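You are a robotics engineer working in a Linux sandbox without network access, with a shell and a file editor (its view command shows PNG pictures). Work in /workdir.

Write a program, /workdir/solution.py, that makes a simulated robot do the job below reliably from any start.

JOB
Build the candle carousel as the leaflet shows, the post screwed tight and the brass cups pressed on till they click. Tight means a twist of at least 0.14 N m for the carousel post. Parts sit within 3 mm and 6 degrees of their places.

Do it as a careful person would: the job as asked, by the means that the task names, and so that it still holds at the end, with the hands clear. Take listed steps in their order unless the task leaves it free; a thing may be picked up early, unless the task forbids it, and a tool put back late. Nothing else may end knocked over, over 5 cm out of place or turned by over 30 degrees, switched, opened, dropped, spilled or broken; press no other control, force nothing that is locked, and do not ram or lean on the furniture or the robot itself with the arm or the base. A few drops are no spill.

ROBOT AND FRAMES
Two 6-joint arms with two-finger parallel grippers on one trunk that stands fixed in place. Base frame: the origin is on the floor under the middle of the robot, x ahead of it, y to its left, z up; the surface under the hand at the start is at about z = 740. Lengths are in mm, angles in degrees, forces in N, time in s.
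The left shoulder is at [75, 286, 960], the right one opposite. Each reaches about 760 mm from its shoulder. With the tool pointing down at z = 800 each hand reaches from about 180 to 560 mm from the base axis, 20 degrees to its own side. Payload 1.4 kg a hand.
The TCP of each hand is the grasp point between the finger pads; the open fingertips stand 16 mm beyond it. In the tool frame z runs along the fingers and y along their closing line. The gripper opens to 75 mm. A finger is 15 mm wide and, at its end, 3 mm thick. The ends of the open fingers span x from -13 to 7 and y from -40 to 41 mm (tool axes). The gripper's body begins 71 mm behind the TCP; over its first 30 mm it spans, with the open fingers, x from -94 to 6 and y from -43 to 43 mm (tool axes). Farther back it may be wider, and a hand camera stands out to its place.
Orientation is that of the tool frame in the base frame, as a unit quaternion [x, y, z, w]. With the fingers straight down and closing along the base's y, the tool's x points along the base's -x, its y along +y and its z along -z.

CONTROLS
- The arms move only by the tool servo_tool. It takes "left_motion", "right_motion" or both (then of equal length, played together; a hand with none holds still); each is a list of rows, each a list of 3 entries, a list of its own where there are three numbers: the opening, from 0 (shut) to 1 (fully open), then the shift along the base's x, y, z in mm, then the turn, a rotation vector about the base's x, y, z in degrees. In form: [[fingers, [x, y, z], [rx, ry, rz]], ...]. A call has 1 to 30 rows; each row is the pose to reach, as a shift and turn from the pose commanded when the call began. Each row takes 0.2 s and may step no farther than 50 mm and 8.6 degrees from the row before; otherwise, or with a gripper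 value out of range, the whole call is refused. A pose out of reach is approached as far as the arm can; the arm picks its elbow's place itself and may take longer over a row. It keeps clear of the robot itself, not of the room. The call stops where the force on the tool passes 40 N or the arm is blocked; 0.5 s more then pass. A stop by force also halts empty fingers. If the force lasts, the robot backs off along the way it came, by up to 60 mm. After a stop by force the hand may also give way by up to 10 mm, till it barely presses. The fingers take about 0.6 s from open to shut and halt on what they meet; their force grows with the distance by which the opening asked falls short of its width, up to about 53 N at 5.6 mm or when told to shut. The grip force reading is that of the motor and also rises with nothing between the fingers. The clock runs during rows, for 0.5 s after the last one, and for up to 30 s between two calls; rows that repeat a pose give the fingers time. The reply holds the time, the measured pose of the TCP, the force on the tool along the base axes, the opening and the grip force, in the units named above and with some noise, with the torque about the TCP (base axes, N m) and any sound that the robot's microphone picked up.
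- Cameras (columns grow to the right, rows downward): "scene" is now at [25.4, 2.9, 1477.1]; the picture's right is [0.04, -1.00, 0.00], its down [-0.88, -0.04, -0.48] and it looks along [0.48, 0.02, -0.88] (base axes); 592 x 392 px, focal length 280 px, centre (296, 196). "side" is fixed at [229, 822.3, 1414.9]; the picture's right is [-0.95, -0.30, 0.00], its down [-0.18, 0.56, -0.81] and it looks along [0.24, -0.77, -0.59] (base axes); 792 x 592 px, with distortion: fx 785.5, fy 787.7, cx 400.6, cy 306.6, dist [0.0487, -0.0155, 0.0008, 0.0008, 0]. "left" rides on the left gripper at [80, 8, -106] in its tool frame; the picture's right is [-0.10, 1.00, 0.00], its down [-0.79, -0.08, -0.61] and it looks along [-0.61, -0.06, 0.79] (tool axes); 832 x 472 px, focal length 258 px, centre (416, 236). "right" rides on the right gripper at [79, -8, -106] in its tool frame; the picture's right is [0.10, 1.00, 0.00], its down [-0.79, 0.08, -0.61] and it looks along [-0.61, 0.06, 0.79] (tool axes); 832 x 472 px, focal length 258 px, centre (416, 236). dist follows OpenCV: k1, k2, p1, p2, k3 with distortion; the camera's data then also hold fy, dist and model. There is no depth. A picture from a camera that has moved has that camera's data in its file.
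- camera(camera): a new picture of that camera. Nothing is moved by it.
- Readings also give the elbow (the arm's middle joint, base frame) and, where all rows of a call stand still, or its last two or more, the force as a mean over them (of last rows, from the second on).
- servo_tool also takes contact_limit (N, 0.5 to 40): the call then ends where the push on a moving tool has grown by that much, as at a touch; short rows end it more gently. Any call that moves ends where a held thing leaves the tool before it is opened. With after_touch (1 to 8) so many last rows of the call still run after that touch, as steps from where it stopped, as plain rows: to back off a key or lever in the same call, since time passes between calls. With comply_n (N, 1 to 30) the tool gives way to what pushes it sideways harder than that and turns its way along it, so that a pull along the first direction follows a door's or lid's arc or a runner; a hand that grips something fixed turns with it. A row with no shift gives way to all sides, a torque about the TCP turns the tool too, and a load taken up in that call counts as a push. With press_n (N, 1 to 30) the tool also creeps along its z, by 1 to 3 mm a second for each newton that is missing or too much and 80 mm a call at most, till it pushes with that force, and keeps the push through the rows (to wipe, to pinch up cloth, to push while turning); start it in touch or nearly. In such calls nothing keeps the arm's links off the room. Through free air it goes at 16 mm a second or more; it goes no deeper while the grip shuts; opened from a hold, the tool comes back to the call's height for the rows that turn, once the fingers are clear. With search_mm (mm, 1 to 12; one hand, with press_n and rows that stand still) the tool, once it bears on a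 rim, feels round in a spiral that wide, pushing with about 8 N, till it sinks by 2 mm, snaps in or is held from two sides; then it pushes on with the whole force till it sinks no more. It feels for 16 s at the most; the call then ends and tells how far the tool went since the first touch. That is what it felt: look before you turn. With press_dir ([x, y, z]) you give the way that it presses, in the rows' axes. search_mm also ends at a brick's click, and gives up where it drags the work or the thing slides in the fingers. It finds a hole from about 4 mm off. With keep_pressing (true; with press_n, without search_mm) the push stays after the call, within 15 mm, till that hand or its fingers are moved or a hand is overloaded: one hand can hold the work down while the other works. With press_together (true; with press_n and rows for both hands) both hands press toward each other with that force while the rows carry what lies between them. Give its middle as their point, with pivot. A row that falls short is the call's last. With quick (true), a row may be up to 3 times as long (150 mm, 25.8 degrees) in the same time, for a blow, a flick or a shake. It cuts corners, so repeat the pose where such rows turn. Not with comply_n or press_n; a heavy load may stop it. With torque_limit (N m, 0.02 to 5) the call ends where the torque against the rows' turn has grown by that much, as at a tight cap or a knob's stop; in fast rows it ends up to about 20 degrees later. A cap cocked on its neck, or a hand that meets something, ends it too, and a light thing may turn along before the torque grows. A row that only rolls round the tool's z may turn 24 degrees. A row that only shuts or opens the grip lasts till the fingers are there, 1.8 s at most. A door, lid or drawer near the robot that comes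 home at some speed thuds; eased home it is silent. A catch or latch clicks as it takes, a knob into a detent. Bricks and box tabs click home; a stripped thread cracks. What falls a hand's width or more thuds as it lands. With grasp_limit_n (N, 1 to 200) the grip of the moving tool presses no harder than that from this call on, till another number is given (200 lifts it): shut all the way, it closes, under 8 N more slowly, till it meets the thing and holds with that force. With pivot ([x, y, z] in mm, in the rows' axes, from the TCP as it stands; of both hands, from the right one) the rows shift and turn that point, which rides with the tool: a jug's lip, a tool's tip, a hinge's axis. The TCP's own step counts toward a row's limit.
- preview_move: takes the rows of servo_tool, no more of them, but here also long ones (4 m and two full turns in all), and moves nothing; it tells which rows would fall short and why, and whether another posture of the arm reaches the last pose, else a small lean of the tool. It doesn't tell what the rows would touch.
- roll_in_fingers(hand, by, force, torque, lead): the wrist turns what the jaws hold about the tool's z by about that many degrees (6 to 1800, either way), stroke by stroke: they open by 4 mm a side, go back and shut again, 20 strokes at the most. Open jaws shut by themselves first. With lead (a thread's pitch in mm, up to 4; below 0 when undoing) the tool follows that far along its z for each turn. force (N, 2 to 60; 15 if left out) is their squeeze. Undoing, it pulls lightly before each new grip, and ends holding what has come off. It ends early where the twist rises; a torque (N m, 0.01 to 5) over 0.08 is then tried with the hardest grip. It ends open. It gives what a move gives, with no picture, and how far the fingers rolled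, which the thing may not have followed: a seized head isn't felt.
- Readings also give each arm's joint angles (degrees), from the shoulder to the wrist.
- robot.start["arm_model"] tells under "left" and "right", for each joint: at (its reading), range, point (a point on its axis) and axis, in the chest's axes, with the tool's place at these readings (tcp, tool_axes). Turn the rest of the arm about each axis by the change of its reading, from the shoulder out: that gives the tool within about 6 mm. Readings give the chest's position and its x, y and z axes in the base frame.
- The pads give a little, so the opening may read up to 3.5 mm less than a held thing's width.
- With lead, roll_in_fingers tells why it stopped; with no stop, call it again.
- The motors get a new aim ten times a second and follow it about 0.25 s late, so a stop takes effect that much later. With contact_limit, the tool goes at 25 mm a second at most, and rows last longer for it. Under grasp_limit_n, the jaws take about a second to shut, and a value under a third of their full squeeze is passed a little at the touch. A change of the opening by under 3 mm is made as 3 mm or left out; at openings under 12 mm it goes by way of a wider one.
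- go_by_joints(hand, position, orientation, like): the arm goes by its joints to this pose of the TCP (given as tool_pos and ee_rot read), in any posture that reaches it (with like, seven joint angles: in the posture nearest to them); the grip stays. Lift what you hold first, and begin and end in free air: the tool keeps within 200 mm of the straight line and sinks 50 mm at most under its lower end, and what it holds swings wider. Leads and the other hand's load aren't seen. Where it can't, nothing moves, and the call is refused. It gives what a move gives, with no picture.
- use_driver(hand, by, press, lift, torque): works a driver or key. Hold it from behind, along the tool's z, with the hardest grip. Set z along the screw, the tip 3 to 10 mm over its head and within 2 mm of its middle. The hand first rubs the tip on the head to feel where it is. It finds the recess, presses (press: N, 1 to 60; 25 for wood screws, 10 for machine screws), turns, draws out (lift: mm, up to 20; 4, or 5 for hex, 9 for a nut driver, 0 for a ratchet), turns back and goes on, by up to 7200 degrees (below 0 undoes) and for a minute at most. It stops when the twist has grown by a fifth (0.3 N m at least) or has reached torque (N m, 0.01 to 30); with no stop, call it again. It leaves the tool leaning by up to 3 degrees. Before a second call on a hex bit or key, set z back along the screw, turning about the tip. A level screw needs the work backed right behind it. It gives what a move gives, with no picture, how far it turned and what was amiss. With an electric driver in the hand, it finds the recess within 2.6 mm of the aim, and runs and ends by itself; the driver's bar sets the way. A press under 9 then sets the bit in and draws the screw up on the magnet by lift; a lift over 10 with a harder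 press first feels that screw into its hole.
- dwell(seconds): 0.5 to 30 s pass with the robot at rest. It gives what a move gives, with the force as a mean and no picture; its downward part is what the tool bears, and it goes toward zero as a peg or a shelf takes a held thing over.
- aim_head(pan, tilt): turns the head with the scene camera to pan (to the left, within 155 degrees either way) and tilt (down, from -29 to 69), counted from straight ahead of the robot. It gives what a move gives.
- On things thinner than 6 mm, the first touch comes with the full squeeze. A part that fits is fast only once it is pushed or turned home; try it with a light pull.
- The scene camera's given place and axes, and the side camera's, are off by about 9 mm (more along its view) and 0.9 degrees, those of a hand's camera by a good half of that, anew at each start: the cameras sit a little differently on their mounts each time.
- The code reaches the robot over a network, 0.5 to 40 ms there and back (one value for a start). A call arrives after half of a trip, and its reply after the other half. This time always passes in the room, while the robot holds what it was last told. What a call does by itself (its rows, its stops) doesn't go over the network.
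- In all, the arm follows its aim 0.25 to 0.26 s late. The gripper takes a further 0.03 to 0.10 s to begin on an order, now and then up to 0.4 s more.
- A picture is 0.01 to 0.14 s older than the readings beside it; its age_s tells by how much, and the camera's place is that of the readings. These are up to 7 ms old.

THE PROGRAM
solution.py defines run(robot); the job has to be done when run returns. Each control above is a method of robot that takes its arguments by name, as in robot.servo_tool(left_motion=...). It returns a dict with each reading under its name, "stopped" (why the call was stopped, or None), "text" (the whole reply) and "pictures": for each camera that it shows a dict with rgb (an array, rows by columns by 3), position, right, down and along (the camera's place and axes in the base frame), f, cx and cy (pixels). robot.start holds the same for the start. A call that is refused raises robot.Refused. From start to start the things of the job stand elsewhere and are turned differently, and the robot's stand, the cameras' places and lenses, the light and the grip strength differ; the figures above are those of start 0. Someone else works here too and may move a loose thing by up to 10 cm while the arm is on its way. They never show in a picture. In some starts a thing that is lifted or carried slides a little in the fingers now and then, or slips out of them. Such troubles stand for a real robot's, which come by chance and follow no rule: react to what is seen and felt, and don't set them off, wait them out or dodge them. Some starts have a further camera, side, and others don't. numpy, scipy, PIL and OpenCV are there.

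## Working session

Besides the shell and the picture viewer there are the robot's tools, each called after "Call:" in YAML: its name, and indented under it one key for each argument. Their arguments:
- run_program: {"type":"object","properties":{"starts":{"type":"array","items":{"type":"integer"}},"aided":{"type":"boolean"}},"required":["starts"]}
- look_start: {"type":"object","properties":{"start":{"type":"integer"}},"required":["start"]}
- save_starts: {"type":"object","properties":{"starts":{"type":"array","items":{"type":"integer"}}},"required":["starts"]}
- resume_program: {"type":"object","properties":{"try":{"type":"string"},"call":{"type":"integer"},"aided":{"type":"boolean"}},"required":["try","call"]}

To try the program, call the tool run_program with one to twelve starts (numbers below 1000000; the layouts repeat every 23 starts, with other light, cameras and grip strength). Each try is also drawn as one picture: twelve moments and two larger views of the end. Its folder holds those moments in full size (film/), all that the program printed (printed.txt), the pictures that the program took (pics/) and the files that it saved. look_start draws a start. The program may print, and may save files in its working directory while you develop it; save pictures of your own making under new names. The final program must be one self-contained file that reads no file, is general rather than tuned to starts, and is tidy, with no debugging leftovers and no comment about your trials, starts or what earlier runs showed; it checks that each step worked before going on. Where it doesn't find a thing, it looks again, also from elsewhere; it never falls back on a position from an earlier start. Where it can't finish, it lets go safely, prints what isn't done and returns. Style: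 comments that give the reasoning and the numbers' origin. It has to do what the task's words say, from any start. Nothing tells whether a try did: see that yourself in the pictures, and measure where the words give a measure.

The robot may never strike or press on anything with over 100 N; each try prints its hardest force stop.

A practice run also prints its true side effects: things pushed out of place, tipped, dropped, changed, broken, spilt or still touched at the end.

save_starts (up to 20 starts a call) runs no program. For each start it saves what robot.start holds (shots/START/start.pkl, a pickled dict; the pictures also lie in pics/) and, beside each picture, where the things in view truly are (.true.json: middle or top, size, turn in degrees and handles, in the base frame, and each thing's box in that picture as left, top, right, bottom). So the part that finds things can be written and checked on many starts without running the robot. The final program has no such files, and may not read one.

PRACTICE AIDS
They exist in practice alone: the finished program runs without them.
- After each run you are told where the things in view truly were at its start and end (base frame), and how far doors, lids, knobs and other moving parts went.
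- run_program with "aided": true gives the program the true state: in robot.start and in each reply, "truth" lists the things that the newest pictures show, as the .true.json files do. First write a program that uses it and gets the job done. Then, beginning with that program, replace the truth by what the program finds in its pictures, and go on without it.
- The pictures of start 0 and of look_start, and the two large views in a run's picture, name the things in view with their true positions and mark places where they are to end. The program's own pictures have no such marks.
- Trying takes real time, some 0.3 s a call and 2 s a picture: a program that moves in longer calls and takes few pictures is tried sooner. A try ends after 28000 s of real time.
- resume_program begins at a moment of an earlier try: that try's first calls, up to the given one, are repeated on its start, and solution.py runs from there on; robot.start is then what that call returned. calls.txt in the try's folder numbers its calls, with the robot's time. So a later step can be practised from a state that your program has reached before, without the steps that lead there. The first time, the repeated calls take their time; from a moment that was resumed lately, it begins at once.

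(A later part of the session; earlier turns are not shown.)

```bash
cd /workdir; ls; wc -l src/*; cat build.py stub.py; cat dev.py
```

```text
__pycache__
build.py
cap.txt
carries_45.pkl
cm.py
cm2.py
cm3.py
col.py
cov.py
cs.py
cz.py
dev.py
dr.py
dz.py
dz2.py
dz3.py
e.py
e1.py
ed.py
exp1.py
exp2.py
exp3.py
exp4.py
exp5.py
f3.py
f4.py
f5.py
f6.py
f7.py
fallback_043.py
fb.py
fing.py
fit0.py
fit1.py
fit2.py
fl.py
fm.py
fr.py
geo.py
geo1.py
geo2.py
geo3.py
geo4.py
geo5.py
geo6.py
hb.py
hb2.py
hb3.py
hb3_candle.npy
hb3_cup.npy
hb3_hub.npy
hb3_tree.npy
hb3_vane.npy
hb4.py
hb5.py
hb6.py
hb7.py
hd.py
hv.py
hy.py
hy2.py
jl.py
k1.py
k2.py
kin0.py
lf.py
lg.py
lg2.py
lj.py
lv.py
main.py
mc.pkl
mc.py
mem.py
mem2.py
mg.py
mon.txt
nr.py
o1.txt
o2.txt
o5.py
off.py
pf.py
pics
pr.py
prof.out
q1.py
q2.py
q3.py
q4.py
q5.py
q6.py
q7.py
rec.py
resume.txt
rp.py
runs
see.py
shots
single_050.py
single_054.py
sl.py
sl2.py
solution.py
sp.py
src
src_036
src_039
src_043
src_044
src_045
src_046
src_049
src_052
src_053
start0
stub.py
sv.py
t.py
t2.py
t3.py
t4.py
t5.py
tg.py
tl.py
tm.py
tm2.py
tr.sh
trk.py
truth.py
ts.py
tv.pkl
u.py
u2.py
u3.py
v
vp.py
vw.py
wk.py
wr.py
   109 src/a_frames.py
   150 src/b_shapes.py
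   258 src/c_vision.py
   269 src/d_arm.py
   109 src/e_calibrate.py
   206 src/f_parts.py
   186 src/g_world.py
   329 src/h_plan.py
   254 src/i_bench.py
   339 src/j_handle.py
   307 src/k_job.py
  2516 total
import glob,sys
src=''.join(open(f).read() for f in sorted(glob.glob('/workdir/src/*.py')))
open('/workdir/main.py','w').write(src)
import sys; sys.path.insert(0,'/workdir')
import dev
def run(robot): dev.go(robot)
"development only: recording, checkpoints, overlays"
import pickle,os,sys,time,numpy as np,cv2,main
np.set_printoptions(precision=1,suppress=True,linewidth=190)
class Rec:
    def __init__(s,robot,n=0): s.r=robot; s.start=robot.start; s.Refused=robot.Refused; s.n=n; s.log=[]; s.shots=[]; s.marks={}
    def __getattr__(s,name):
        if name.startswith('_'): raise AttributeError(name)
        def call(**k):
            r=getattr(s.r,name)(**k); s.n+=1; s.log.append((s.n,name,k,{a:b for a,b in r.items() if a!='pictures'})); return r
        return call
R=None
def install(robot,n=0):
    global R; R=Rec(robot,n); look=main.Arm.look; init=main.Fit.__init__
    def look2(a):
        s=look(a); s.rec=dict(n=R.n,arm=a.name,eye=s.eye,tool=s.tool,width=s.width,f=s.f,centre=s.centre,fits=[],tag=sys._getframe(1).f_code.co_name); R.shots.append(s.rec); return s
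    def init2(f,shots,shape,prior,*a,**k):
        init(f,shots,shape,prior,*a,**k)
        if len(shots)==1 and hasattr(shots[0],'rec') and shots[0].rec['tag']!='pictures':
            name=[n for n,v in vars(main).items() if isinstance(v,main.Shape) and v.pieces is getattr(shape,'first',shape).pieces and v.mouths is getattr(shape,'first',shape).mouths]; shots[0].rec['fits'].append(dict(shape=name[0] if name else '?',pose=f.pose,prior=prior,share=f.share,count=f.count,doubt=f.doubt))
    main.Arm.look=look2; main.Fit.__init__=init2; return R
class P(pickle.Pickler):
    def persistent_id(s,o):
        if isinstance(o,Rec): return ('robot',)
        if R and o is R.Refused: return ('none',)
        if isinstance(o,main.Kind): return ('kind',o.name)
        if isinstance(o,main.Shape): return ('shape',[n for n,v in vars(main).items() if v is o][0])
        if isinstance(o,main.Shot): return ('none',)
class U(pickle.Unpickler):
    def persistent_load(s,p): return R if p[0]=='robot' else main.KINDS[p[1]] if p[0]=='kind' else getattr(main,p[1]) if p[0]=='shape' else None
def mark(job,label=''):
    for a in job.arms: a.reply={k:v for k,v in a.reply.items() if k!='pictures'}
    with open(f'ck_{R.n}.pkl','wb') as f: P(f).dump(job)
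    R.marks[R.n]=label
def load(path):
    j=U(open(path,'rb')).load(); j.__dict__.setdefault('last',None); j.__dict__.setdefault('shifted',j.__dict__.get('slid',False)); [a.__dict__.setdefault('adrift',False) for a in j.arms]; [p.seat.__dict__.setdefault('bias',0) for p in j.parts if p.seat]; j.__dict__.setdefault('fallen',set()); j.refused=R.Refused if R else None
    for p in j.parts:
        if len(p.failures)!=2*len(main.GRASPS[p.kind.name]): p.failures=np.zeros(2*len(main.GRASPS[p.kind.name]))
    c=j.clutter; tall=c[c[:,2]>740+86]; pts=np.vstack([main.apply(p.pose,p.shape.skin) for p in j.parts if p.kind.name in('vane','candle') and not p.seat]+[np.zeros((1,3))])
    bad=tall[main.cKDTree(pts[:,:2]).query(tall[:,:2])[0]<20]
    if len(bad) and int(path.split('runs/')[1][:3])<36: j.clutter=c[~((main.cKDTree(bad[:,:2]).query(c[:,:2])[0]<1)&(c[:,2]>741))]
    return j
def save(): pickle.dump(dict(log=R.log,shots=R.shots,marks=R.marks),open('dev.pkl','wb'))
def begin(robot,cls):
    "a fresh job, or the checkpoint named in /workdir/resume.txt if this is a resumed try"
    if robot.start.get('clock',0)>0 or 'left_tool_pos' not in robot.start:
        def off(line):
            d,n=line.split(); j=load(f'/workdir/runs/{d}/ck_{n}.pkl'); S=robot.start
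            if 'left_tool_pos' in S: return sum(main.norm(a.reading[:3,3]-S[a.name+'_tool_pos']) for a in j.arms)
            return min(main.norm((a.reading@a.given_mount)[:3,3]-S['pictures'][a.name]['position']) for a in j.arms if a.name in S['pictures'])
        d,n=min(open('/workdir/resume.txt').read().strip().split('\n'),key=off).split()
        install(robot,int(n)); job=load(f'/workdir/runs/{d}/ck_{n}.pkl'); job.__class__=cls; print('resumed',d,n); return job,True
    return cls(install(robot)),False
def trace(*a):
    with open('trace.txt','a') as f: print(*a,file=f)
class Stop(Exception): pass
class J(main.Builder):
  def miss(s,leg):
    m=super().miss(leg); t='%.1f,%.1f,%.1f'%tuple(m[:3]); s.tr.append(t+"'"*(sys._getframe(1).f_code.co_name=='observe')); return m
  def slide_in(s,*a):
    s.tr.append('['); r=super().slide_in(*a); s.tr.append(']'); return r
  def due(s):
    n=super().due()
    if os.path.exists('/workdir/only.txt'):
      n=next(iter([k for k in open('/workdir/only.txt').read().split() if len(s.built(k))<main.KINDS[k].count]),None if s.tight else 'tree')
    return n
  def go(s,arm,posture,over=95):
    D=s.__dict__.setdefault('dropped',[]); want=open('/workdir/drop.txt').read().split() if os.path.exists('/workdir/drop.txt') else []
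    p=arm.load
    if p and D.count(p.kind.name)<want.count(p.kind.name) and main.norm(arm.tool(posture)[:2,3]-s.base[:2,3])<150 and sys._getframe(2).f_code.co_name=='insert' and not getattr(p,'fell',0):
      p.fell=1; D.append(p.kind.name); path=main.route(arm,posture,s.room(),main.apply(p.held,p.shape.skin[:150]),over)
      k=int(len(path)*np.random.default_rng(R.n+int(s.base[0,3]*10)).uniform(.2,.7)); arm.follow(path[:k]); arm.load=None; arm.opening=arm.width+6; arm.follow(path[k:k+20]); raise main.Trouble('TEST drop of a '+p.kind.name)
    return super().go(arm,posture,over)
  def press(s,leg,*a):
    n=R.n; r=super().press(leg,*a); s.tr+=['P%d%s%d'%(R.n-n,' ' if r else '! ',leg.arm.force[2])]*(R.n>n); return r
  def check(s,shot,part):
    p=part.pose
    try: return super().check(shot,part)
    finally: f=shot.rec['fits'][-1]; s.tr.append('chk %s %.2f%s'%(main.gap(f['pose'],f['prior'])[2:5],f['share'],'' if part.seat else ' LOOSE'))
  def turn_rotor(s,a):
    h=s.built('hub')[0]; p=h.pose; r=super().turn_rotor(a); s.tr.append('turn %d %s got %.0f'%(a,r,main.gap(h.pose,p)[5])); return r
  def retreat(s):
    if not getattr(s,'skip',0): super().retreat()
  def look_again(s,r):
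    if r>int(open('/workdir/cap.txt').read()): mark(s); raise Stop
    if not s.__dict__.pop('skip',0): super().look_again(r)
  def take(s,leg):
    try: r=super().take(leg); s.tr+=[] if r else ['REPLAN']; return r
    finally: s.tr.append('w%.1f'%leg.arm.width)
  def lift(s,leg):
    p=leg.arm.pose
    try: super().lift(leg); s.tr.append('lift %s w%.1f'%(main.gap(leg.arm.pose,p)[:3],leg.arm.width)) if leg.part.kind.in_rack(leg.part.pose) else 0
    finally: pass
  def step(s):
    mark(s)
    if os.path.exists('/workdir/stop.txt') and eval(open('/workdir/stop.txt').read()): raise Stop
    s.tr=[]; s.t0=time.time(); n=R.n
    try: super().step()
    except Exception as t: s.tr.append('TROUBLE %s'%t); raise
    finally: trace(n,*s.tr)
  def carry(s,leg):
    s.tr+=[leg.part.kind.name,leg.arm.name[0],leg.choice%len(main.GRASPS[leg.part.kind.name]),'%s%.1f %.0fs'%('=' if leg.seat else '>',leg.cost,time.time()-s.t0)]; super().carry(leg)
  def screw(s,post):
    b=s.base; super().screw(post); s.tr+=['screw',main.gap(s.base,b)[[0,1,5]]]
  def take_stock(s,shots):
    super().take_stock(shots); trace(R.n,'stock',s.base[:2,3],*['%s%d'%(n[:2],len(s.loose(n))) for n in main.KINDS],[(p.kind.name,round(main.tilt(p.pose))) for p in s.parts if p.kind.round and main.tilt(p.pose)>10])
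def go(robot,until=None):
    import traceback
    job,resumed=begin(robot,J)
    try:
        job.skip=resumed; job.build(); mark(job); job.stand_back(); print('built',[len(job.built(k)) for k in main.KINDS])
    except Stop: print('stopped',[len(job.built(k)) for k in main.KINDS])
    except Exception: print(traceback.format_exc()[-700:])
    finally: save()
```

```bash
cd /workdir; cat src/k_job.py src/j_handle.py
```

```text
# ---------------------------------------------------------------------------------------------
# The job
# ---------------------------------------------------------------------------------------------

PATIENCE = 36  # steps without a further part built in; a step that goes wrong counts thrice


class Builder(Hands):
    def __init__(self, robot):
        super().__init__(robot)
        self.refused = robot.Refused
        self.tight = self.shifted = False
        self.last = None  # the part that was carried last

    def hemmed_in(self, vane):
        """Whether the finished rotor would be in the way of lifting a loose vane."""
        apart = norm(apply(vane.pose, VANE.corners)[:, :2] - self.base[:2, 3]).min()
        room = self.room(vane, rotor=True)
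        return apart < 124 or apart < 260 and stances(
            self.ways("vane"), vane.kind, [vane.pose], room)[0].min() > 2.5

    def plan(self, name):
        """The cheapest next carry; parts are only set down on the way if that is much easier."""
        seats = self.free_seats(name) if name == self.due() else []
        parts = self.held() or self.loose(name)
        if not parts:
            raise Trouble(f"no loose {name} is in sight")
        groups = [parts]
        if name == "vane" and not self.built("vane") and len(parts) > 1:
            groups.insert(0, [vane for vane in parts if self.hemmed_in(vane)])
        for group in filter(None, groups):
            direct = group is parts or len(group) == 1
            leg = min((Leg(self, part, seats, False, direct) for part in group),
                      key=lambda leg: leg.cost)
            # The nearest parts go first, which makes room for setting down the others.
            for part in sorted(group, key=lambda part: part.failures.sum() * 100
                               + part.pose[0, 3] * (part is not self.last)):
                if leg.cost > 4.5:
                    leg = min(leg, Leg(self, part, seats, True, direct), key=lambda leg: leg.cost)
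                if leg.cost < 16:
                    break
            if np.isfinite(leg.cost):
                return leg
        return self.make_room(parts)

    def make_room(self, parts):
        """For parts that find no way to a seat: a carry that takes one of them to a better place,
        or else takes away its nearest loose neighbour."""
        def apart(other):
            return min(norm(other.pose[:2, 3] - part.pose[:2, 3]) for part in parts)

        others = [part for part in self.parts if not part.seat and part is not self.last]
        for other in sorted(others, key=apart):
            if apart(other) < 160 and not self.held():
                leg = Leg(self, other, [], True)
                if np.isfinite(leg.cost):
                    return leg
        raise Trouble(f"no hand can bring a {parts[0].kind.name} to its seat")

    def rotor_turn(self):
        """By how much to turn the rotor so that a free slot is easy to reach; 0 if one is."""
        hub, room = self.built("hub")[0], self.room(*self.built("vane"))
        ways = [(arm, grasp) for arm, grasp in self.ways("vane") if grasp.awkward < 5]
        angles = np.arange(-180, 180, 10)
        seats = self.free_seats("vane")
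        poses = [hub.pose @ turn(a * Z) @ seat.home for a in angles for seat in seats]
        costs = stances(ways, KINDS["vane"], poses, room, push=5)[0]
        costs = (costs + [grasp.awkward for _, grasp in ways]).reshape(len(angles), -1)
        # The rotor doesn't stop exactly, so the angles next to the chosen one have to do as well.
        safe = np.minimum(ndimage.maximum_filter1d(costs, 3, axis=0, mode="wrap"), costs + 4).min(1)
        best = (safe + np.abs(angles) / 60).argmin()
        return angles[best] * (costs[angles == 0].min() > safe[best] + Leg.EFFORT)

    def turn_rotor(self, angle):
        """Turns the rotor as far that way as a hand can, with a vane between its open fingers."""
        hub, room = self.built("hub")[0], self.room(*self.built("vane"))
        # The fingers go 5 mm, or 10 degrees, before they touch the bar.
        turns = np.array([turn(np.sign(angle) * a * Z) for a in range(0, abs(angle) + 11, 5)])
        options, by_the_bar = [], GRASPS["vane"][:12]
        for arm, vane, grasp in itertools.product(self.arms, self.built("vane"), by_the_bar):
            costs = stance_costs(arm, hub.pose @ turns @ vane.seat.home @ grasp.pose, grasp, room)
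            count = np.argmax(np.r_[costs, np.inf] > 1.5)
            options.append((count - grasp.cost - grasp.awkward / 8, count, arm, vane, grasp))
        _, count, arm, vane, grasp = max(options, key=lambda option: option[0])
        if count < 4:
            return False
        arm.opening = grasp.opening
        self.travel(arm, self.hover(arm, vane.pose @ grasp.pose, 50))
        for height in (18, 2):
            self.find_seat(arm.look(), hub, True)
            arm.move(shift(height * Z) @ vane.pose @ grasp.pose, 0.3)
        tools = shift(2 * Z) @ hub.pose @ turns[:count] @ vane.seat.home @ grasp.pose
        arm.follow(arm.solve(tools)[0], 0.3)
        hub.home = hub.home @ turns[count - 3]
        self.set_base(self.base)
        self.back_out(arm)
        self.find_seat(arm.look(), hub, True)
        return True

    def base_place(self, middle):
        """A free place from which the base's seats are neither too near nor too far.

        Setting it down misses by up to 8 mm, and the base has to stay within 50 mm of its place.
        """
        wanted = np.clip(np.clip(middle[0], 330, 430) - middle[0], -33, 33)
        things = np.vstack([self.clutter] + [apply(part.pose, part.shape.skin)
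                                             for part in self.parts if not part.seat])
        places = middle + box(wanted * np.array([1, 0.75, 0.5]), (0, -12, 12), (0,))
        return next((place for place in places
                     if abs(wanted) > 25 and norm((things - place)[:, :2]).min() > 110), middle)

    def shift_base(self, arm, way):
        """With open fingers round the post: lifts the base a little and sets it down aside."""
        lead, start = arm.lead, arm.pose
        arm.grip(0, 40)
        arm.lean(18 * Z, rows=5)  # its weight of 4 N and the joints' friction take half of this
        goal = shift(way + (arm.pose - start)[2, 3] * Z) @ start
        arm.move(goal, 0.15)
        arm.settle(goal, (2, 2, 6))
        arm.follow([arm.solve(shift(way - 5 * Z) @ start)[0] + lead], 0.15)
        arm.relax(lead)
        arm.grip(45)
        self.set_base(shift((arm.pose - start)[:3, 3] * [1, 1, 0]) @ self.base)
        self.find_seat(arm.look(), None, True)

    def screw(self, post):
        """Turns the post home, stroke by stroke."""
        spins = np.array([turn(a * Z) for a in range(180, -181, -4)])
        room, options = self.room(post), []
        for arm, grasp in itertools.product(self.arms, GRASPS["post"][2:8]):
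            tools = shift(post.pose[:3, 3]) @ spins @ grasp.pose
            postures, slack = arm.solve(tools)
            good = ((slack > 5) & (arm.solve(lifted(tools, 35))[1] > 0)
                    & (room.clearance(arm, postures, 45) > 10))
            runs, count = ndimage.label(good)
            options += [((runs == k).sum() - 10 * grasp.cost + postures[runs == k, 2].min() / 10,
                         arm, tools[runs == k]) for k in range(1, count + 1)]
        if not options:
            raise Trouble("no hand can turn the post")
        _, arm, tools = max(options, key=lambda option: option[0])
        first, place = post.pose[:3, 3].copy(), self.base_place(self.base[:3, 3])

        def arc(sink=0.0, back=0.0):
            """A stroke round the post; `back` of what the base has drifted is undone on the way."""
            drift, kept = post.pose[:3, 3] - first, np.linspace(1, 1 - back, len(tools))
            return arm.solve(np.array([shift(drift * [share, share, 1] - sink * Z) @ tool
                                       for share, tool in zip(kept, tools)]))[0]

        def thread_left():
            shot = arm.look()
            self.find_seat(shot, None, True)
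            fit = Fit([shot], POST, post.pose, [0.5, 0.5, 3, 0.5, 0.5, 1], (5, 3, 2))
            post.home = shift((inv(self.base) @ fit.pose)[2, 3] * Z)
            self.set_base(self.base)
            return post.home[2, 3] - 20

        arm.opening = 45
        self.travel(arm, self.hover(arm, tools[0], 60))
        thread_left()
        arm.move(arm.tool(arc()[0]))
        left = thread_left()
        for _ in range(30):
            arm.settle(arm.tool(arc()[0]), (1, 1, 3))
            lead = arm.lead
            arm.grip(0, 40)
            # Pushing down keeps the base from sliding or turning along.
            stroke = arc(1, 0.5)
            stroke += arm.spring(-12 * Z, post.pose[:3, 3], stroke)
            arm.follow(stroke[:1], 0.3)
            stopped = arm.follow(stroke, 1.0 if left > 1.3 else 0.6, torque_limit=0.25)
            arm.relax(lead)
            arm.grip(45)
            arm.follow(arc()[:np.abs(arc() - arm.posture).sum(1).argmin() + 1][::-1])
            left = thread_left()
            if stopped and "torque" in stopped and left < 0.8:
                post.home = post.seat.home = shift(20 * Z)
                self.set_base(self.base)
                way = (place - self.base[:3, 3]) * [1, 1, 0]
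                self.tight = self.shifted or norm(way) < 15
                if not self.tight:  # one more stroke follows, to be sure that it has stayed tight
                    self.shifted = True
                    arm.follow(arc()[:len(tools) // 2])
                    self.shift_base(arm, way)
                arm.opening = 75
                return self.back_out(arm, 60)
        raise Trouble("the post does not get tight")

    def carry(self, leg):
        """One carry. If it goes wrong, that way of holding the part counts as worse from now on."""
        arm, part, blame = leg.arm, leg.part, 3
        self.last, fallen = part, self.fallen.copy()
        try:
            if not arm.load and not self.take(leg):
                blame = 1
                return
            self.fallen.add(part.kind.name)
            if leg.grasp.loose:  # the part may have turned in the fingers
                self.feel_held(arm.look(), part, loose=True)
                leg = self.plan(part.kind.name)
            if leg.seat and not self.approach(leg):
                leg = self.plan(part.kind.name)
                if leg.seat:
                    self.approach(leg)
            if not leg.seat:
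                self.set_down(leg)
            elif not self.install(leg):
                return
            blame, self.fallen = 0, fallen
        finally:
            part.failures[leg.choice] += blame

    def install(self, leg):
        arm, part = leg.arm, leg.part
        if not self.insert(leg):
            return False
        part.seat, part.home = leg.seat, leg.seat.home
        if part.kind.name == "vane":
            part.home = part.home @ DROOP
        if part.kind.name == "hub":
            part.home = inv(leg.seat.bearer.pose) @ spun_like(part.kind, leg.seat.pose,
                                                              arm.pose @ part.held)
        self.set_base(self.base)
        self.let_go(leg)
        return self.check(arm.look(), part)

    def check(self, shot, part):
        """Whether a part that has been let go sits at its home; if not, it counts as loose."""
        self.find_seat(shot, part.seat.bearer, False)
        fit = Fit([shot], part.showing, part.pose, [0.5, 0.5, 4, 2, 2, 2], (6, 4, 3, 2))
        off = gap(fit.pose, part.pose)
        snapped = part.shape is CUP  # that tells its height better than a picture does
        if fit.share > 0.35 and (snapped or off[2] < 2.8 and norm(off[3:5]) < 7):
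            return True
        part.seat, part.pose = None, fit.pose
        if fit.share < 0.6:
            raise Trouble(f"a {part.kind.name} is not in its seat")
        return False

    def retreat(self):
        """Stops pushing, frees fingers that hold no part, and rises out of whatever is near."""
        for arm in self.busy if self.parts else []:
            arm.relax(0)
            if not arm.load and arm.opening == 0:
                arm.grip(min(arm.width + 12, 75))
            self.back_out(arm, 30)

    def due(self):
        """The kind of part whose turn it is; None if all are built in."""
        return next((name for name, kind in KINDS.items() if len(self.built(name)) < kind.count),
                    None)

    def step(self):
        if self.held():
            return self.carry(self.plan(self.held()[0].kind.name))
        if self.built("post") and not self.tight:
            return self.screw(self.built("post")[0])
        if self.due() == "vane" and self.built("vane"):
            angle = self.rotor_turn()
            if angle and self.turn_rotor(angle):
                return None
        return self.carry(self.plan(self.due()))

    def build(self):
        """Works till a last look confirms that all is built, or till it gets no further."""
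        troubles, most, idle, sure = 0, 0, 0, False
        while idle < PATIENCE:
            try:
                if not sure:
                    self.retreat()
                    if self.bare is None:
                        self.first_look(troubles)
                    else:
                        self.look_again(troubles)
                    if not self.due():
                        return
                self.step()
                sure = bool(self.due())
            except (Trouble, self.refused) as trouble:
                print("Trouble:", trouble)
                troubles, idle, sure = troubles + 1, idle + 2, False
            most, idle = (len(self.built()), 0) if len(self.built()) > most else (most, idle + 1)

    def stand_back(self):
        """Sets down what is still held, and takes both hands away."""
        for arm in sorted(self.arms, key=lambda arm: not arm.load):
            try:
                if arm.load:
                    self.retreat()
                    self.set_down(Leg(self, arm.load, [], True))
                self.park(arm)
            except (Trouble, self.refused) as trouble:
                print("Trouble:", trouble)


def run(robot):
    builder = Builder(robot)
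    try:
        builder.build()
    finally:
        builder.stand_back()
    lacking = [f"{kind.count - len(builder.built(name))} x {name}" for name, kind in KINDS.items()
               if len(builder.built(name)) < kind.count]
    if not builder.tight:
        lacking.append("tightening the post")
    print("Not done: " + ", ".join(lacking) if lacking else "The carousel is built.")


# ---------------------------------------------------------------------------------------------
# Taking and putting
# ---------------------------------------------------------------------------------------------

def spun_like(kind, pose, other):
    """A round part's pose, turned about its own axis to match another."""
< truncated lines 316-361 >
...f fit.count < 25:
            return  # it is hidden from here, so what was seen before has to do
        if fit.share < (0.9 if wide else 0.6):
            about = apply(part.pose, part.shape.middle)
            tipped = [kind.resting(up, heading(part.pose[:, 0]), about[:2])
                      for up, _ in kind.rests[:min(kind.usual, 2)]
                      if wide and angle_between(up, part.pose[2, :3]) > 20]
            nudges = np.array([twist([x, y, 0, 0, 0, yaw], about) for x in range(-15, 16, 3)
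                               for y in range(-15, 16, 3) for yaw in range(-16, 17, 4)])
            for pose, margin in zip([part.pose, *tipped], (0, 0.1, 0.1)):
                other = fit_from(best_overlap(shot, part.shape, nudges @ pose), 6, (8, 5, 3, 2, 2))
                fit = other if other.share > fit.share + margin else fit
        if fit.share < 0.45:
            self.fallen |= {kind.name} if kind.round else set()
            raise Trouble(f"a {kind.name} is not where it was")
        part.pose = right_way_round(kind, [shot], fit.pose)

    def take(self, leg):
        """Picks a part up; returns False if it lies so differently that a new plan is needed."""
        arm, part, grasp = leg.arm, leg.part, leg.grasp
        before, tool = part.pose, inv(part.pose) @ leg.take

        def as_planned(wide):
            self.sight(arm.look(), part, wide)
            part.pose = spun_like(part.kind, part.pose, before)
            change = norm(gap(part.pose @ tool, leg.take).reshape(2, 3))
            return (change < (15 if wide else 25)).all() and arm.solve(part.pose @ tool)[1] > -2

        def check_free(goal, within):
            if norm(gap(goal, arm.pose)[:3]) > within:
                raise Trouble(f"something keeps the fingers from a {part.kind.name}")

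        arm.opening = grasp.opening
        self.travel(arm, bent(self.hover(arm, leg.take, 75)))
        if not as_planned(True):
            return False
        arm.follow([self.hover(arm, part.pose @ tool, 60)])
        arm.move(lifted(part.pose @ tool, 14), contact_limit=20)
        if not as_planned(False):
            self.back_out(arm)
            return False
        # The hand lines up at the height that it has: after a move up, friction would bend
        # the last stretch down.
        goal = part.pose @ tool
        before_it = lifted(goal, np.clip((arm.pose - goal)[2, 3] / way_out(goal)[2], 9, 16))
        arm.settle(before_it, (1.5, 1.5, 4))
        check_free(before_it, 9)
        if not arm.lean(gap(goal, arm.pose)[:3], rows=5, contact_limit=20):
            arm.settle(goal, (1.2, 1.2, 1.5))
        check_free(goal, 6)
        # A firm grip would cant a vane's tenon in the rack and wedge it there.
        firmly, racked = 15 if grasp.loose else 30, part.shape is VANE and part.in_rack
        arm.grip(0, 4 if racked else firmly)
        if abs(arm.width - grasp.width) > 4 + 2 * grasp.loose or arm.width < 1:
            raise Trouble(f"the fingers closed to {arm.width:.1f} mm on a {part.kind.name}")
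        # The pads centre the part and square it; only what lies along them stays as it was.
        offset = gap(inv(arm.pose) @ part.pose, inv(tool), apply(tool, PAD))
        part.held = twist(offset * [1, 0, 1, 0, 1, 0], PAD) @ grasp.squaring @ inv(tool)
        part.gripped = part.hung = part.held
        arm.load, arm.load_width, part.choice = part, arm.width, leg.choice
        self.lift(leg)
        if racked:
            arm.grip(0, firmly)
        return True

    def lift(self, leg):
        """A part may wedge in its rack and take it along; then both are put back."""
        arm, start, lead = leg.arm, leg.arm.pose, leg.arm.lead
        if not leg.part.in_rack:
            arm.move(shift(30 * Z) @ start)
            return
        shots = []
        for step in (22, 16):
            arm.move(shift(step * Z) @ arm.pose)
            shots.append(arm.look())
        if rack_follows(leg.part, *shots):
            arm.follow(arm.solve(straight(arm.pose, start))[0] + lead, 0.15)
            self.let_go(leg)
            raise Trouble(f"the rack came along with a {leg.part.kind.name}")

    def feel_held(self, shot, part, sunk=-1, loose=False):
        """Updates how the part lies in the fingers, in which it may have slid.

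        One picture hardly tells how far away it is. So each fit starts anew from how it was
        gripped, and errors along the line of sight don't add up. Once its foot is out of sight,
        the fit starts from how it hung before that.
        """
        prior, shape = shot.tool @ (part.hung if sunk > 0 else part.gripped), part.shape.sunk(sunk)
        fit = Fit([shot], shape, prior, [0.8, 0.5, 0.8, 0.7, 2, 0.7], (5, 3, 2, 2),
                  shot.tool @ part.held, shot.tool)
        if fit.share < 0.85:
            slips = [twist([x, 0, z, 0, pitch, 0], PAD) for x in range(-6, 7, 2)
                     for z in range(-4, 11, 2) for pitch in range(-24, 25, 4)]
            if loose:
                slips += [turn([roll, pitch, yaw], PAD) for roll in range(-30, 31, 6)
                          for pitch in range(-24, 25, 4) for yaw in range(-16, 17, 4)]
            slid = best_overlap(shot, shape, shot.tool @ np.array(slips) @ part.held)
            spread = [3, 2, 4, 12, 8, 8] if loose else [3, 0.5, 4, 1, 6, 1]
            other = max((Fit([shot], shape, prior, spread, start=start, axes=shot.tool)
                         for start in (slid, fit.pose)), key=lambda fit: fit.share)
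            # A freer fit always does somewhat better; a true slide mends most of what is amiss.
            if other.share > fit.share + 0.07 + 0.4 * (1 - fit.share):
                fit, part.gripped = other, inv(shot.tool) @ other.pose
        part.held = inv(shot.tool) @ fit.pose
        if sunk <= 0:
            part.hung = part.held

    def find_seat(self, shot, bearer, wide):
        """Updates the base and the part that bears a seat."""
        load = shot.arm.load
        held = (shot.mask(load.shape, shot.tool @ load.held, 1) if load
                else np.zeros(shot.hidden.shape, np.uint8))
        rotor = sum(shot.mask(p.shape, p.pose, 2) for p in self.built("hub") + self.built("vane"))
        fit = Fit([shot], self.group(), self.base, [2, 2, 2, 0.3, 0.3, 1], (4, 3, 2),
                  covered=[held + rotor])
        if wide or fit.share < 0.62:
            fit = max(fit, Fit([shot], self.group(), self.base, [5, 5, 3, 0.5, 0.5, 3],
                               (16, 11, 7, 4, 3, 2), covered=[held + rotor]),
                      key=lambda fit: fit.share)
        if fit.count > 40:  # a hand that leans over the rotor doesn't have the base in view
            if fit.share < 0.4:
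                raise Trouble("the base is not where it was")
            self.set_base(fit.pose)
        if bearer:
            # The hub spins on its spindle, and rocks on it by about 3 degrees.
            spins = bearer.shape is HUB
            spread = [2, 2, 1.5, 2, 2, 5] if spins else [0.7, 0.7, 0.5, 0.5, 0.5, 0.1]
            prior = spun_like(bearer.kind, bearer.seat.pose, bearer.pose)
            fits = [Fit([shot], self.group(bearer), start, spread, (5, 3, 2), covered=[held])
                    for start in [prior] + spins * [best_turn([shot], SLOTTED_HUB, prior, 60)]]
            fit = max(fits, key=lambda fit: fit.share)
            if fit.share < 0.35 and fit.count > 20:  # the hub may hide all of the post
                raise Trouble(f"the {bearer.kind.name} is not where it was")
            bearer.home = inv(self.on(bearer.seat.bearer)) @ fit.pose
            self.set_base(self.base)

    def target(self, leg, height):
        """The tool pose in which the held part is that far above its goal."""
        part = leg.part
        goal = leg.seat.pose if leg.seat else leg.goal
        return shift(height * Z) @ spun_like(part.kind, goal, leg.put @ part.held) @ inv(part.held)

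    def miss(self, leg):
        """How far the foot of the held part is from its home."""
        foot = leg.part.shape.corners[:, 2].min() * Z
        return gap(leg.arm.pose @ leg.part.held, leg.seat.pose, foot)[:3]

    def observe(self, leg, wide=False):
        """A new picture of part and seat; returns how far the part is from its home."""
        shot = leg.arm.look()
        sunk = leg.seat.hides - (shot.tool @ leg.part.held - leg.seat.pose)[2, 3]
        self.feel_held(shot, leg.part, sunk + 1 if sunk > 2 and leg.seat.hides > 0 else -1)
        self.find_seat(shot, leg.seat.bearer, wide)
        return self.miss(leg)

    def let_go(self, leg):
        arm = leg.arm
        arm.grip(min(leg.grasp.width + 10, 75))
        self.back_out(arm)

    def back_out(self, arm, distance=40):
        start = arm.pose
        arm.move(arm.tool(self.hover(arm, start, distance)), 0.3)
        if norm(gap(arm.pose, start)[:3]) > 15:
            arm.rest()

    def set_down(self, leg):
        arm, part = leg.arm, leg.part
        self.travel(arm, self.hover(arm, self.target(leg, 0), 35))
        self.feel_held(arm.look(), part)
        arm.move(self.target(leg, 10))
        lead = arm.lead
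        arm.lean(gap(self.target(leg, -7), arm.pose)[2] * Z, rows=6)
        arm.relax(lead)
        part.pose = shift((arm.pose @ part.held - leg.goal)[:3, 3] * [1, 1, 0]) @ leg.rest
        self.let_go(leg)

    def slide_in(self, leg, miss, aside):
        """Lowers the part onto its seat and nudges it till it is in; returns whether it is.

        Friction makes a move miss by about a mm, which is more than the chamfers forgive. So
        the part may land on the rim, and is then slid towards the hole, barely pushing. The hub
        would spin away under a sliding vane, so that is lifted and put down anew instead.
        """
        arm, seat = leg.arm, leg.seat
        lag = gap(arm.aim, arm.reading)[:3]
        free_lag = lag[2]
        way, down = np.r_[aside - miss[:2], 0], (miss[2] - seat.depth + 2.5) * Z
        arm.lean(way - down / 3, way - down)
        pushed_at = np.inf
        for step in range(8):
            miss = self.miss(leg)
            if step % 3 == 2 or miss[2] < seat.inside or seat.spins:
                miss = self.observe(leg)
            if miss[2] < seat.inside:
                return True
            askew = gap(arm.pose @ leg.part.held, seat.pose)[3:]
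            if seat.spins and (abs(askew[2]) > 6 or norm(askew[:2]) > 8):
                return False  # a vane turns the hub, or turns in the fingers, as it meets the rim
            deepest_lag = free_lag - (13 if miss[2] > seat.depth + 4 else 7)
            if miss[2] > seat.depth + 1:  # still in the air, held up by the joints' friction
                lag[2] = np.clip(gap(arm.aim, arm.reading)[2], deepest_lag, lag[2])
            push = gap(arm.aim, arm.reading)[:3] - lag
            way = np.r_[aside - miss[:2] + polar(0.8 * (step > 2), 137 * step), 0]
            if miss[2] < min(seat.depth - 3.2, pushed_at - 0.7):
                pushed_at = miss[2]
                arm.lean(-5 * Z - push * [0.5, 0.5, 1])
                continue
            pushed_at = np.inf
            if miss[2] > seat.depth + 1 and lag[2] > deepest_lag and norm(way) < 1.5:
                arm.lean(0.6 * way - 3 * Z)
            elif seat.spins:
                arm.lean(12 * Z + 0.6 * way, 0.6 * way - np.clip(2.5 + push[2], -2, 3) * Z)
            else:
                # It takes a lead of 1.5 mm to break the friction of the joints and the rim.
                ahead = max(push @ unit(way), 0) * (step > 0) + norm(way) / 2 + 1.5
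                arm.lean(min(ahead, 8) * unit(way) - 2 * Z - push)
        # A part that stays well below the rim through all these nudges is in, too.
        below_rim = (seat.inside + seat.depth) / 2
        return self.miss(leg)[2] < below_rim and self.observe(leg)[2] < below_rim

    def approach(self, leg):
        """Brings the held part over its seat; returns whether it still lies in the fingers as
        planned. If it has slid up, the fingertips might land on the base before it is home."""
        arm, part = leg.arm, leg.part
        self.travel(arm, bent(self.hover(arm, self.target(leg, 0), leg.seat.depth + 35)))
        self.observe(leg, True)
        slid = gap(part.held, leg.held, apply(inv(leg.held), PAD))
        return norm(slid[:3]) < 3 and norm(slid[3:]) < 10

    def line_up(self, leg):
        """Holds the part just over its seat; returns how far it is from its home."""
        height = leg.seat.depth + 8
        leg.arm.move(self.target(leg, height), 0.3)
        miss = self.observe(leg)
        if norm(miss[:2]) > 4:
            leg.arm.lean(0.8 * (height * Z - miss))
            miss = self.observe(leg)
        return miss

    def insert(self, leg):
        """Brings the held part home and stops pushing; False if the seat has got out of reach.

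        What the pictures leave open lies along the line of sight. If the part comes to rest on
        the rim, the height that it seems to have there tells by how much they are off.
        """
        arm, seat = leg.arm, leg.seat
        farther = seat.bias
        for spread in np.copysign(1.3, seat.bias) * np.array([0, 0, 1, -1, 2, -2]):
            if arm.solve(self.target(leg, 0))[1] < -3:
                return False
            miss = self.line_up(leg)
            lead, snaps = arm.lead, arm.snaps
            sight = (seat.pose - arm.pose @ arm.mount)[:3, 3]
            sight /= norm(sight[:2])
            aside = (farther + spread) * sight[:2]
            home = self.slide_in(leg, miss, aside) and self.press(leg, lead, snaps)
            above = self.miss(leg)[2] - seat.depth
            arm.relax(lead)
            # A cup may snap on as late as this, and lifting it then would lift the base.
            if home or leg.part.shape is CUP and arm.snaps > snaps:
                return True
            if 0.7 < above < 3.5:
                farther = max(above / sight[2], -3)
            arm.lean((seat.depth + 20 - self.miss(leg)[2]) * Z, rows=5)
            self.observe(leg, True)
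        raise Trouble(f"a {leg.part.kind.name} does not go into its seat")

    def press(self, leg, lead, snaps):
        """Pushes a part home; a cup straight down, harder and harder till it snaps."""
        arm = leg.arm
        if leg.part.kind.name != "cup":
            for _ in range(3):
                left = self.miss(leg)[2]
                if left < 2 or arm.lean(-min(left + 1, 6) * Z):
                    break
            return self.miss(leg)[2] < 3.5
        arm.grip(0)
        floating, foot = arm.posture + lead, (arm.pose @ leg.part.held)[:3, 3]
        for newtons in range(12, 45, 4):
            stopped = arm.follow([floating + arm.spring(-newtons * Z, foot, arm.posture)], 0.3)
            if stopped == "out of reach" and arm.snaps == snaps:
                stopped = arm.lean(-6 * Z)
            if stopped or arm.snaps > snaps:
                break
        return arm.snaps > snaps
```

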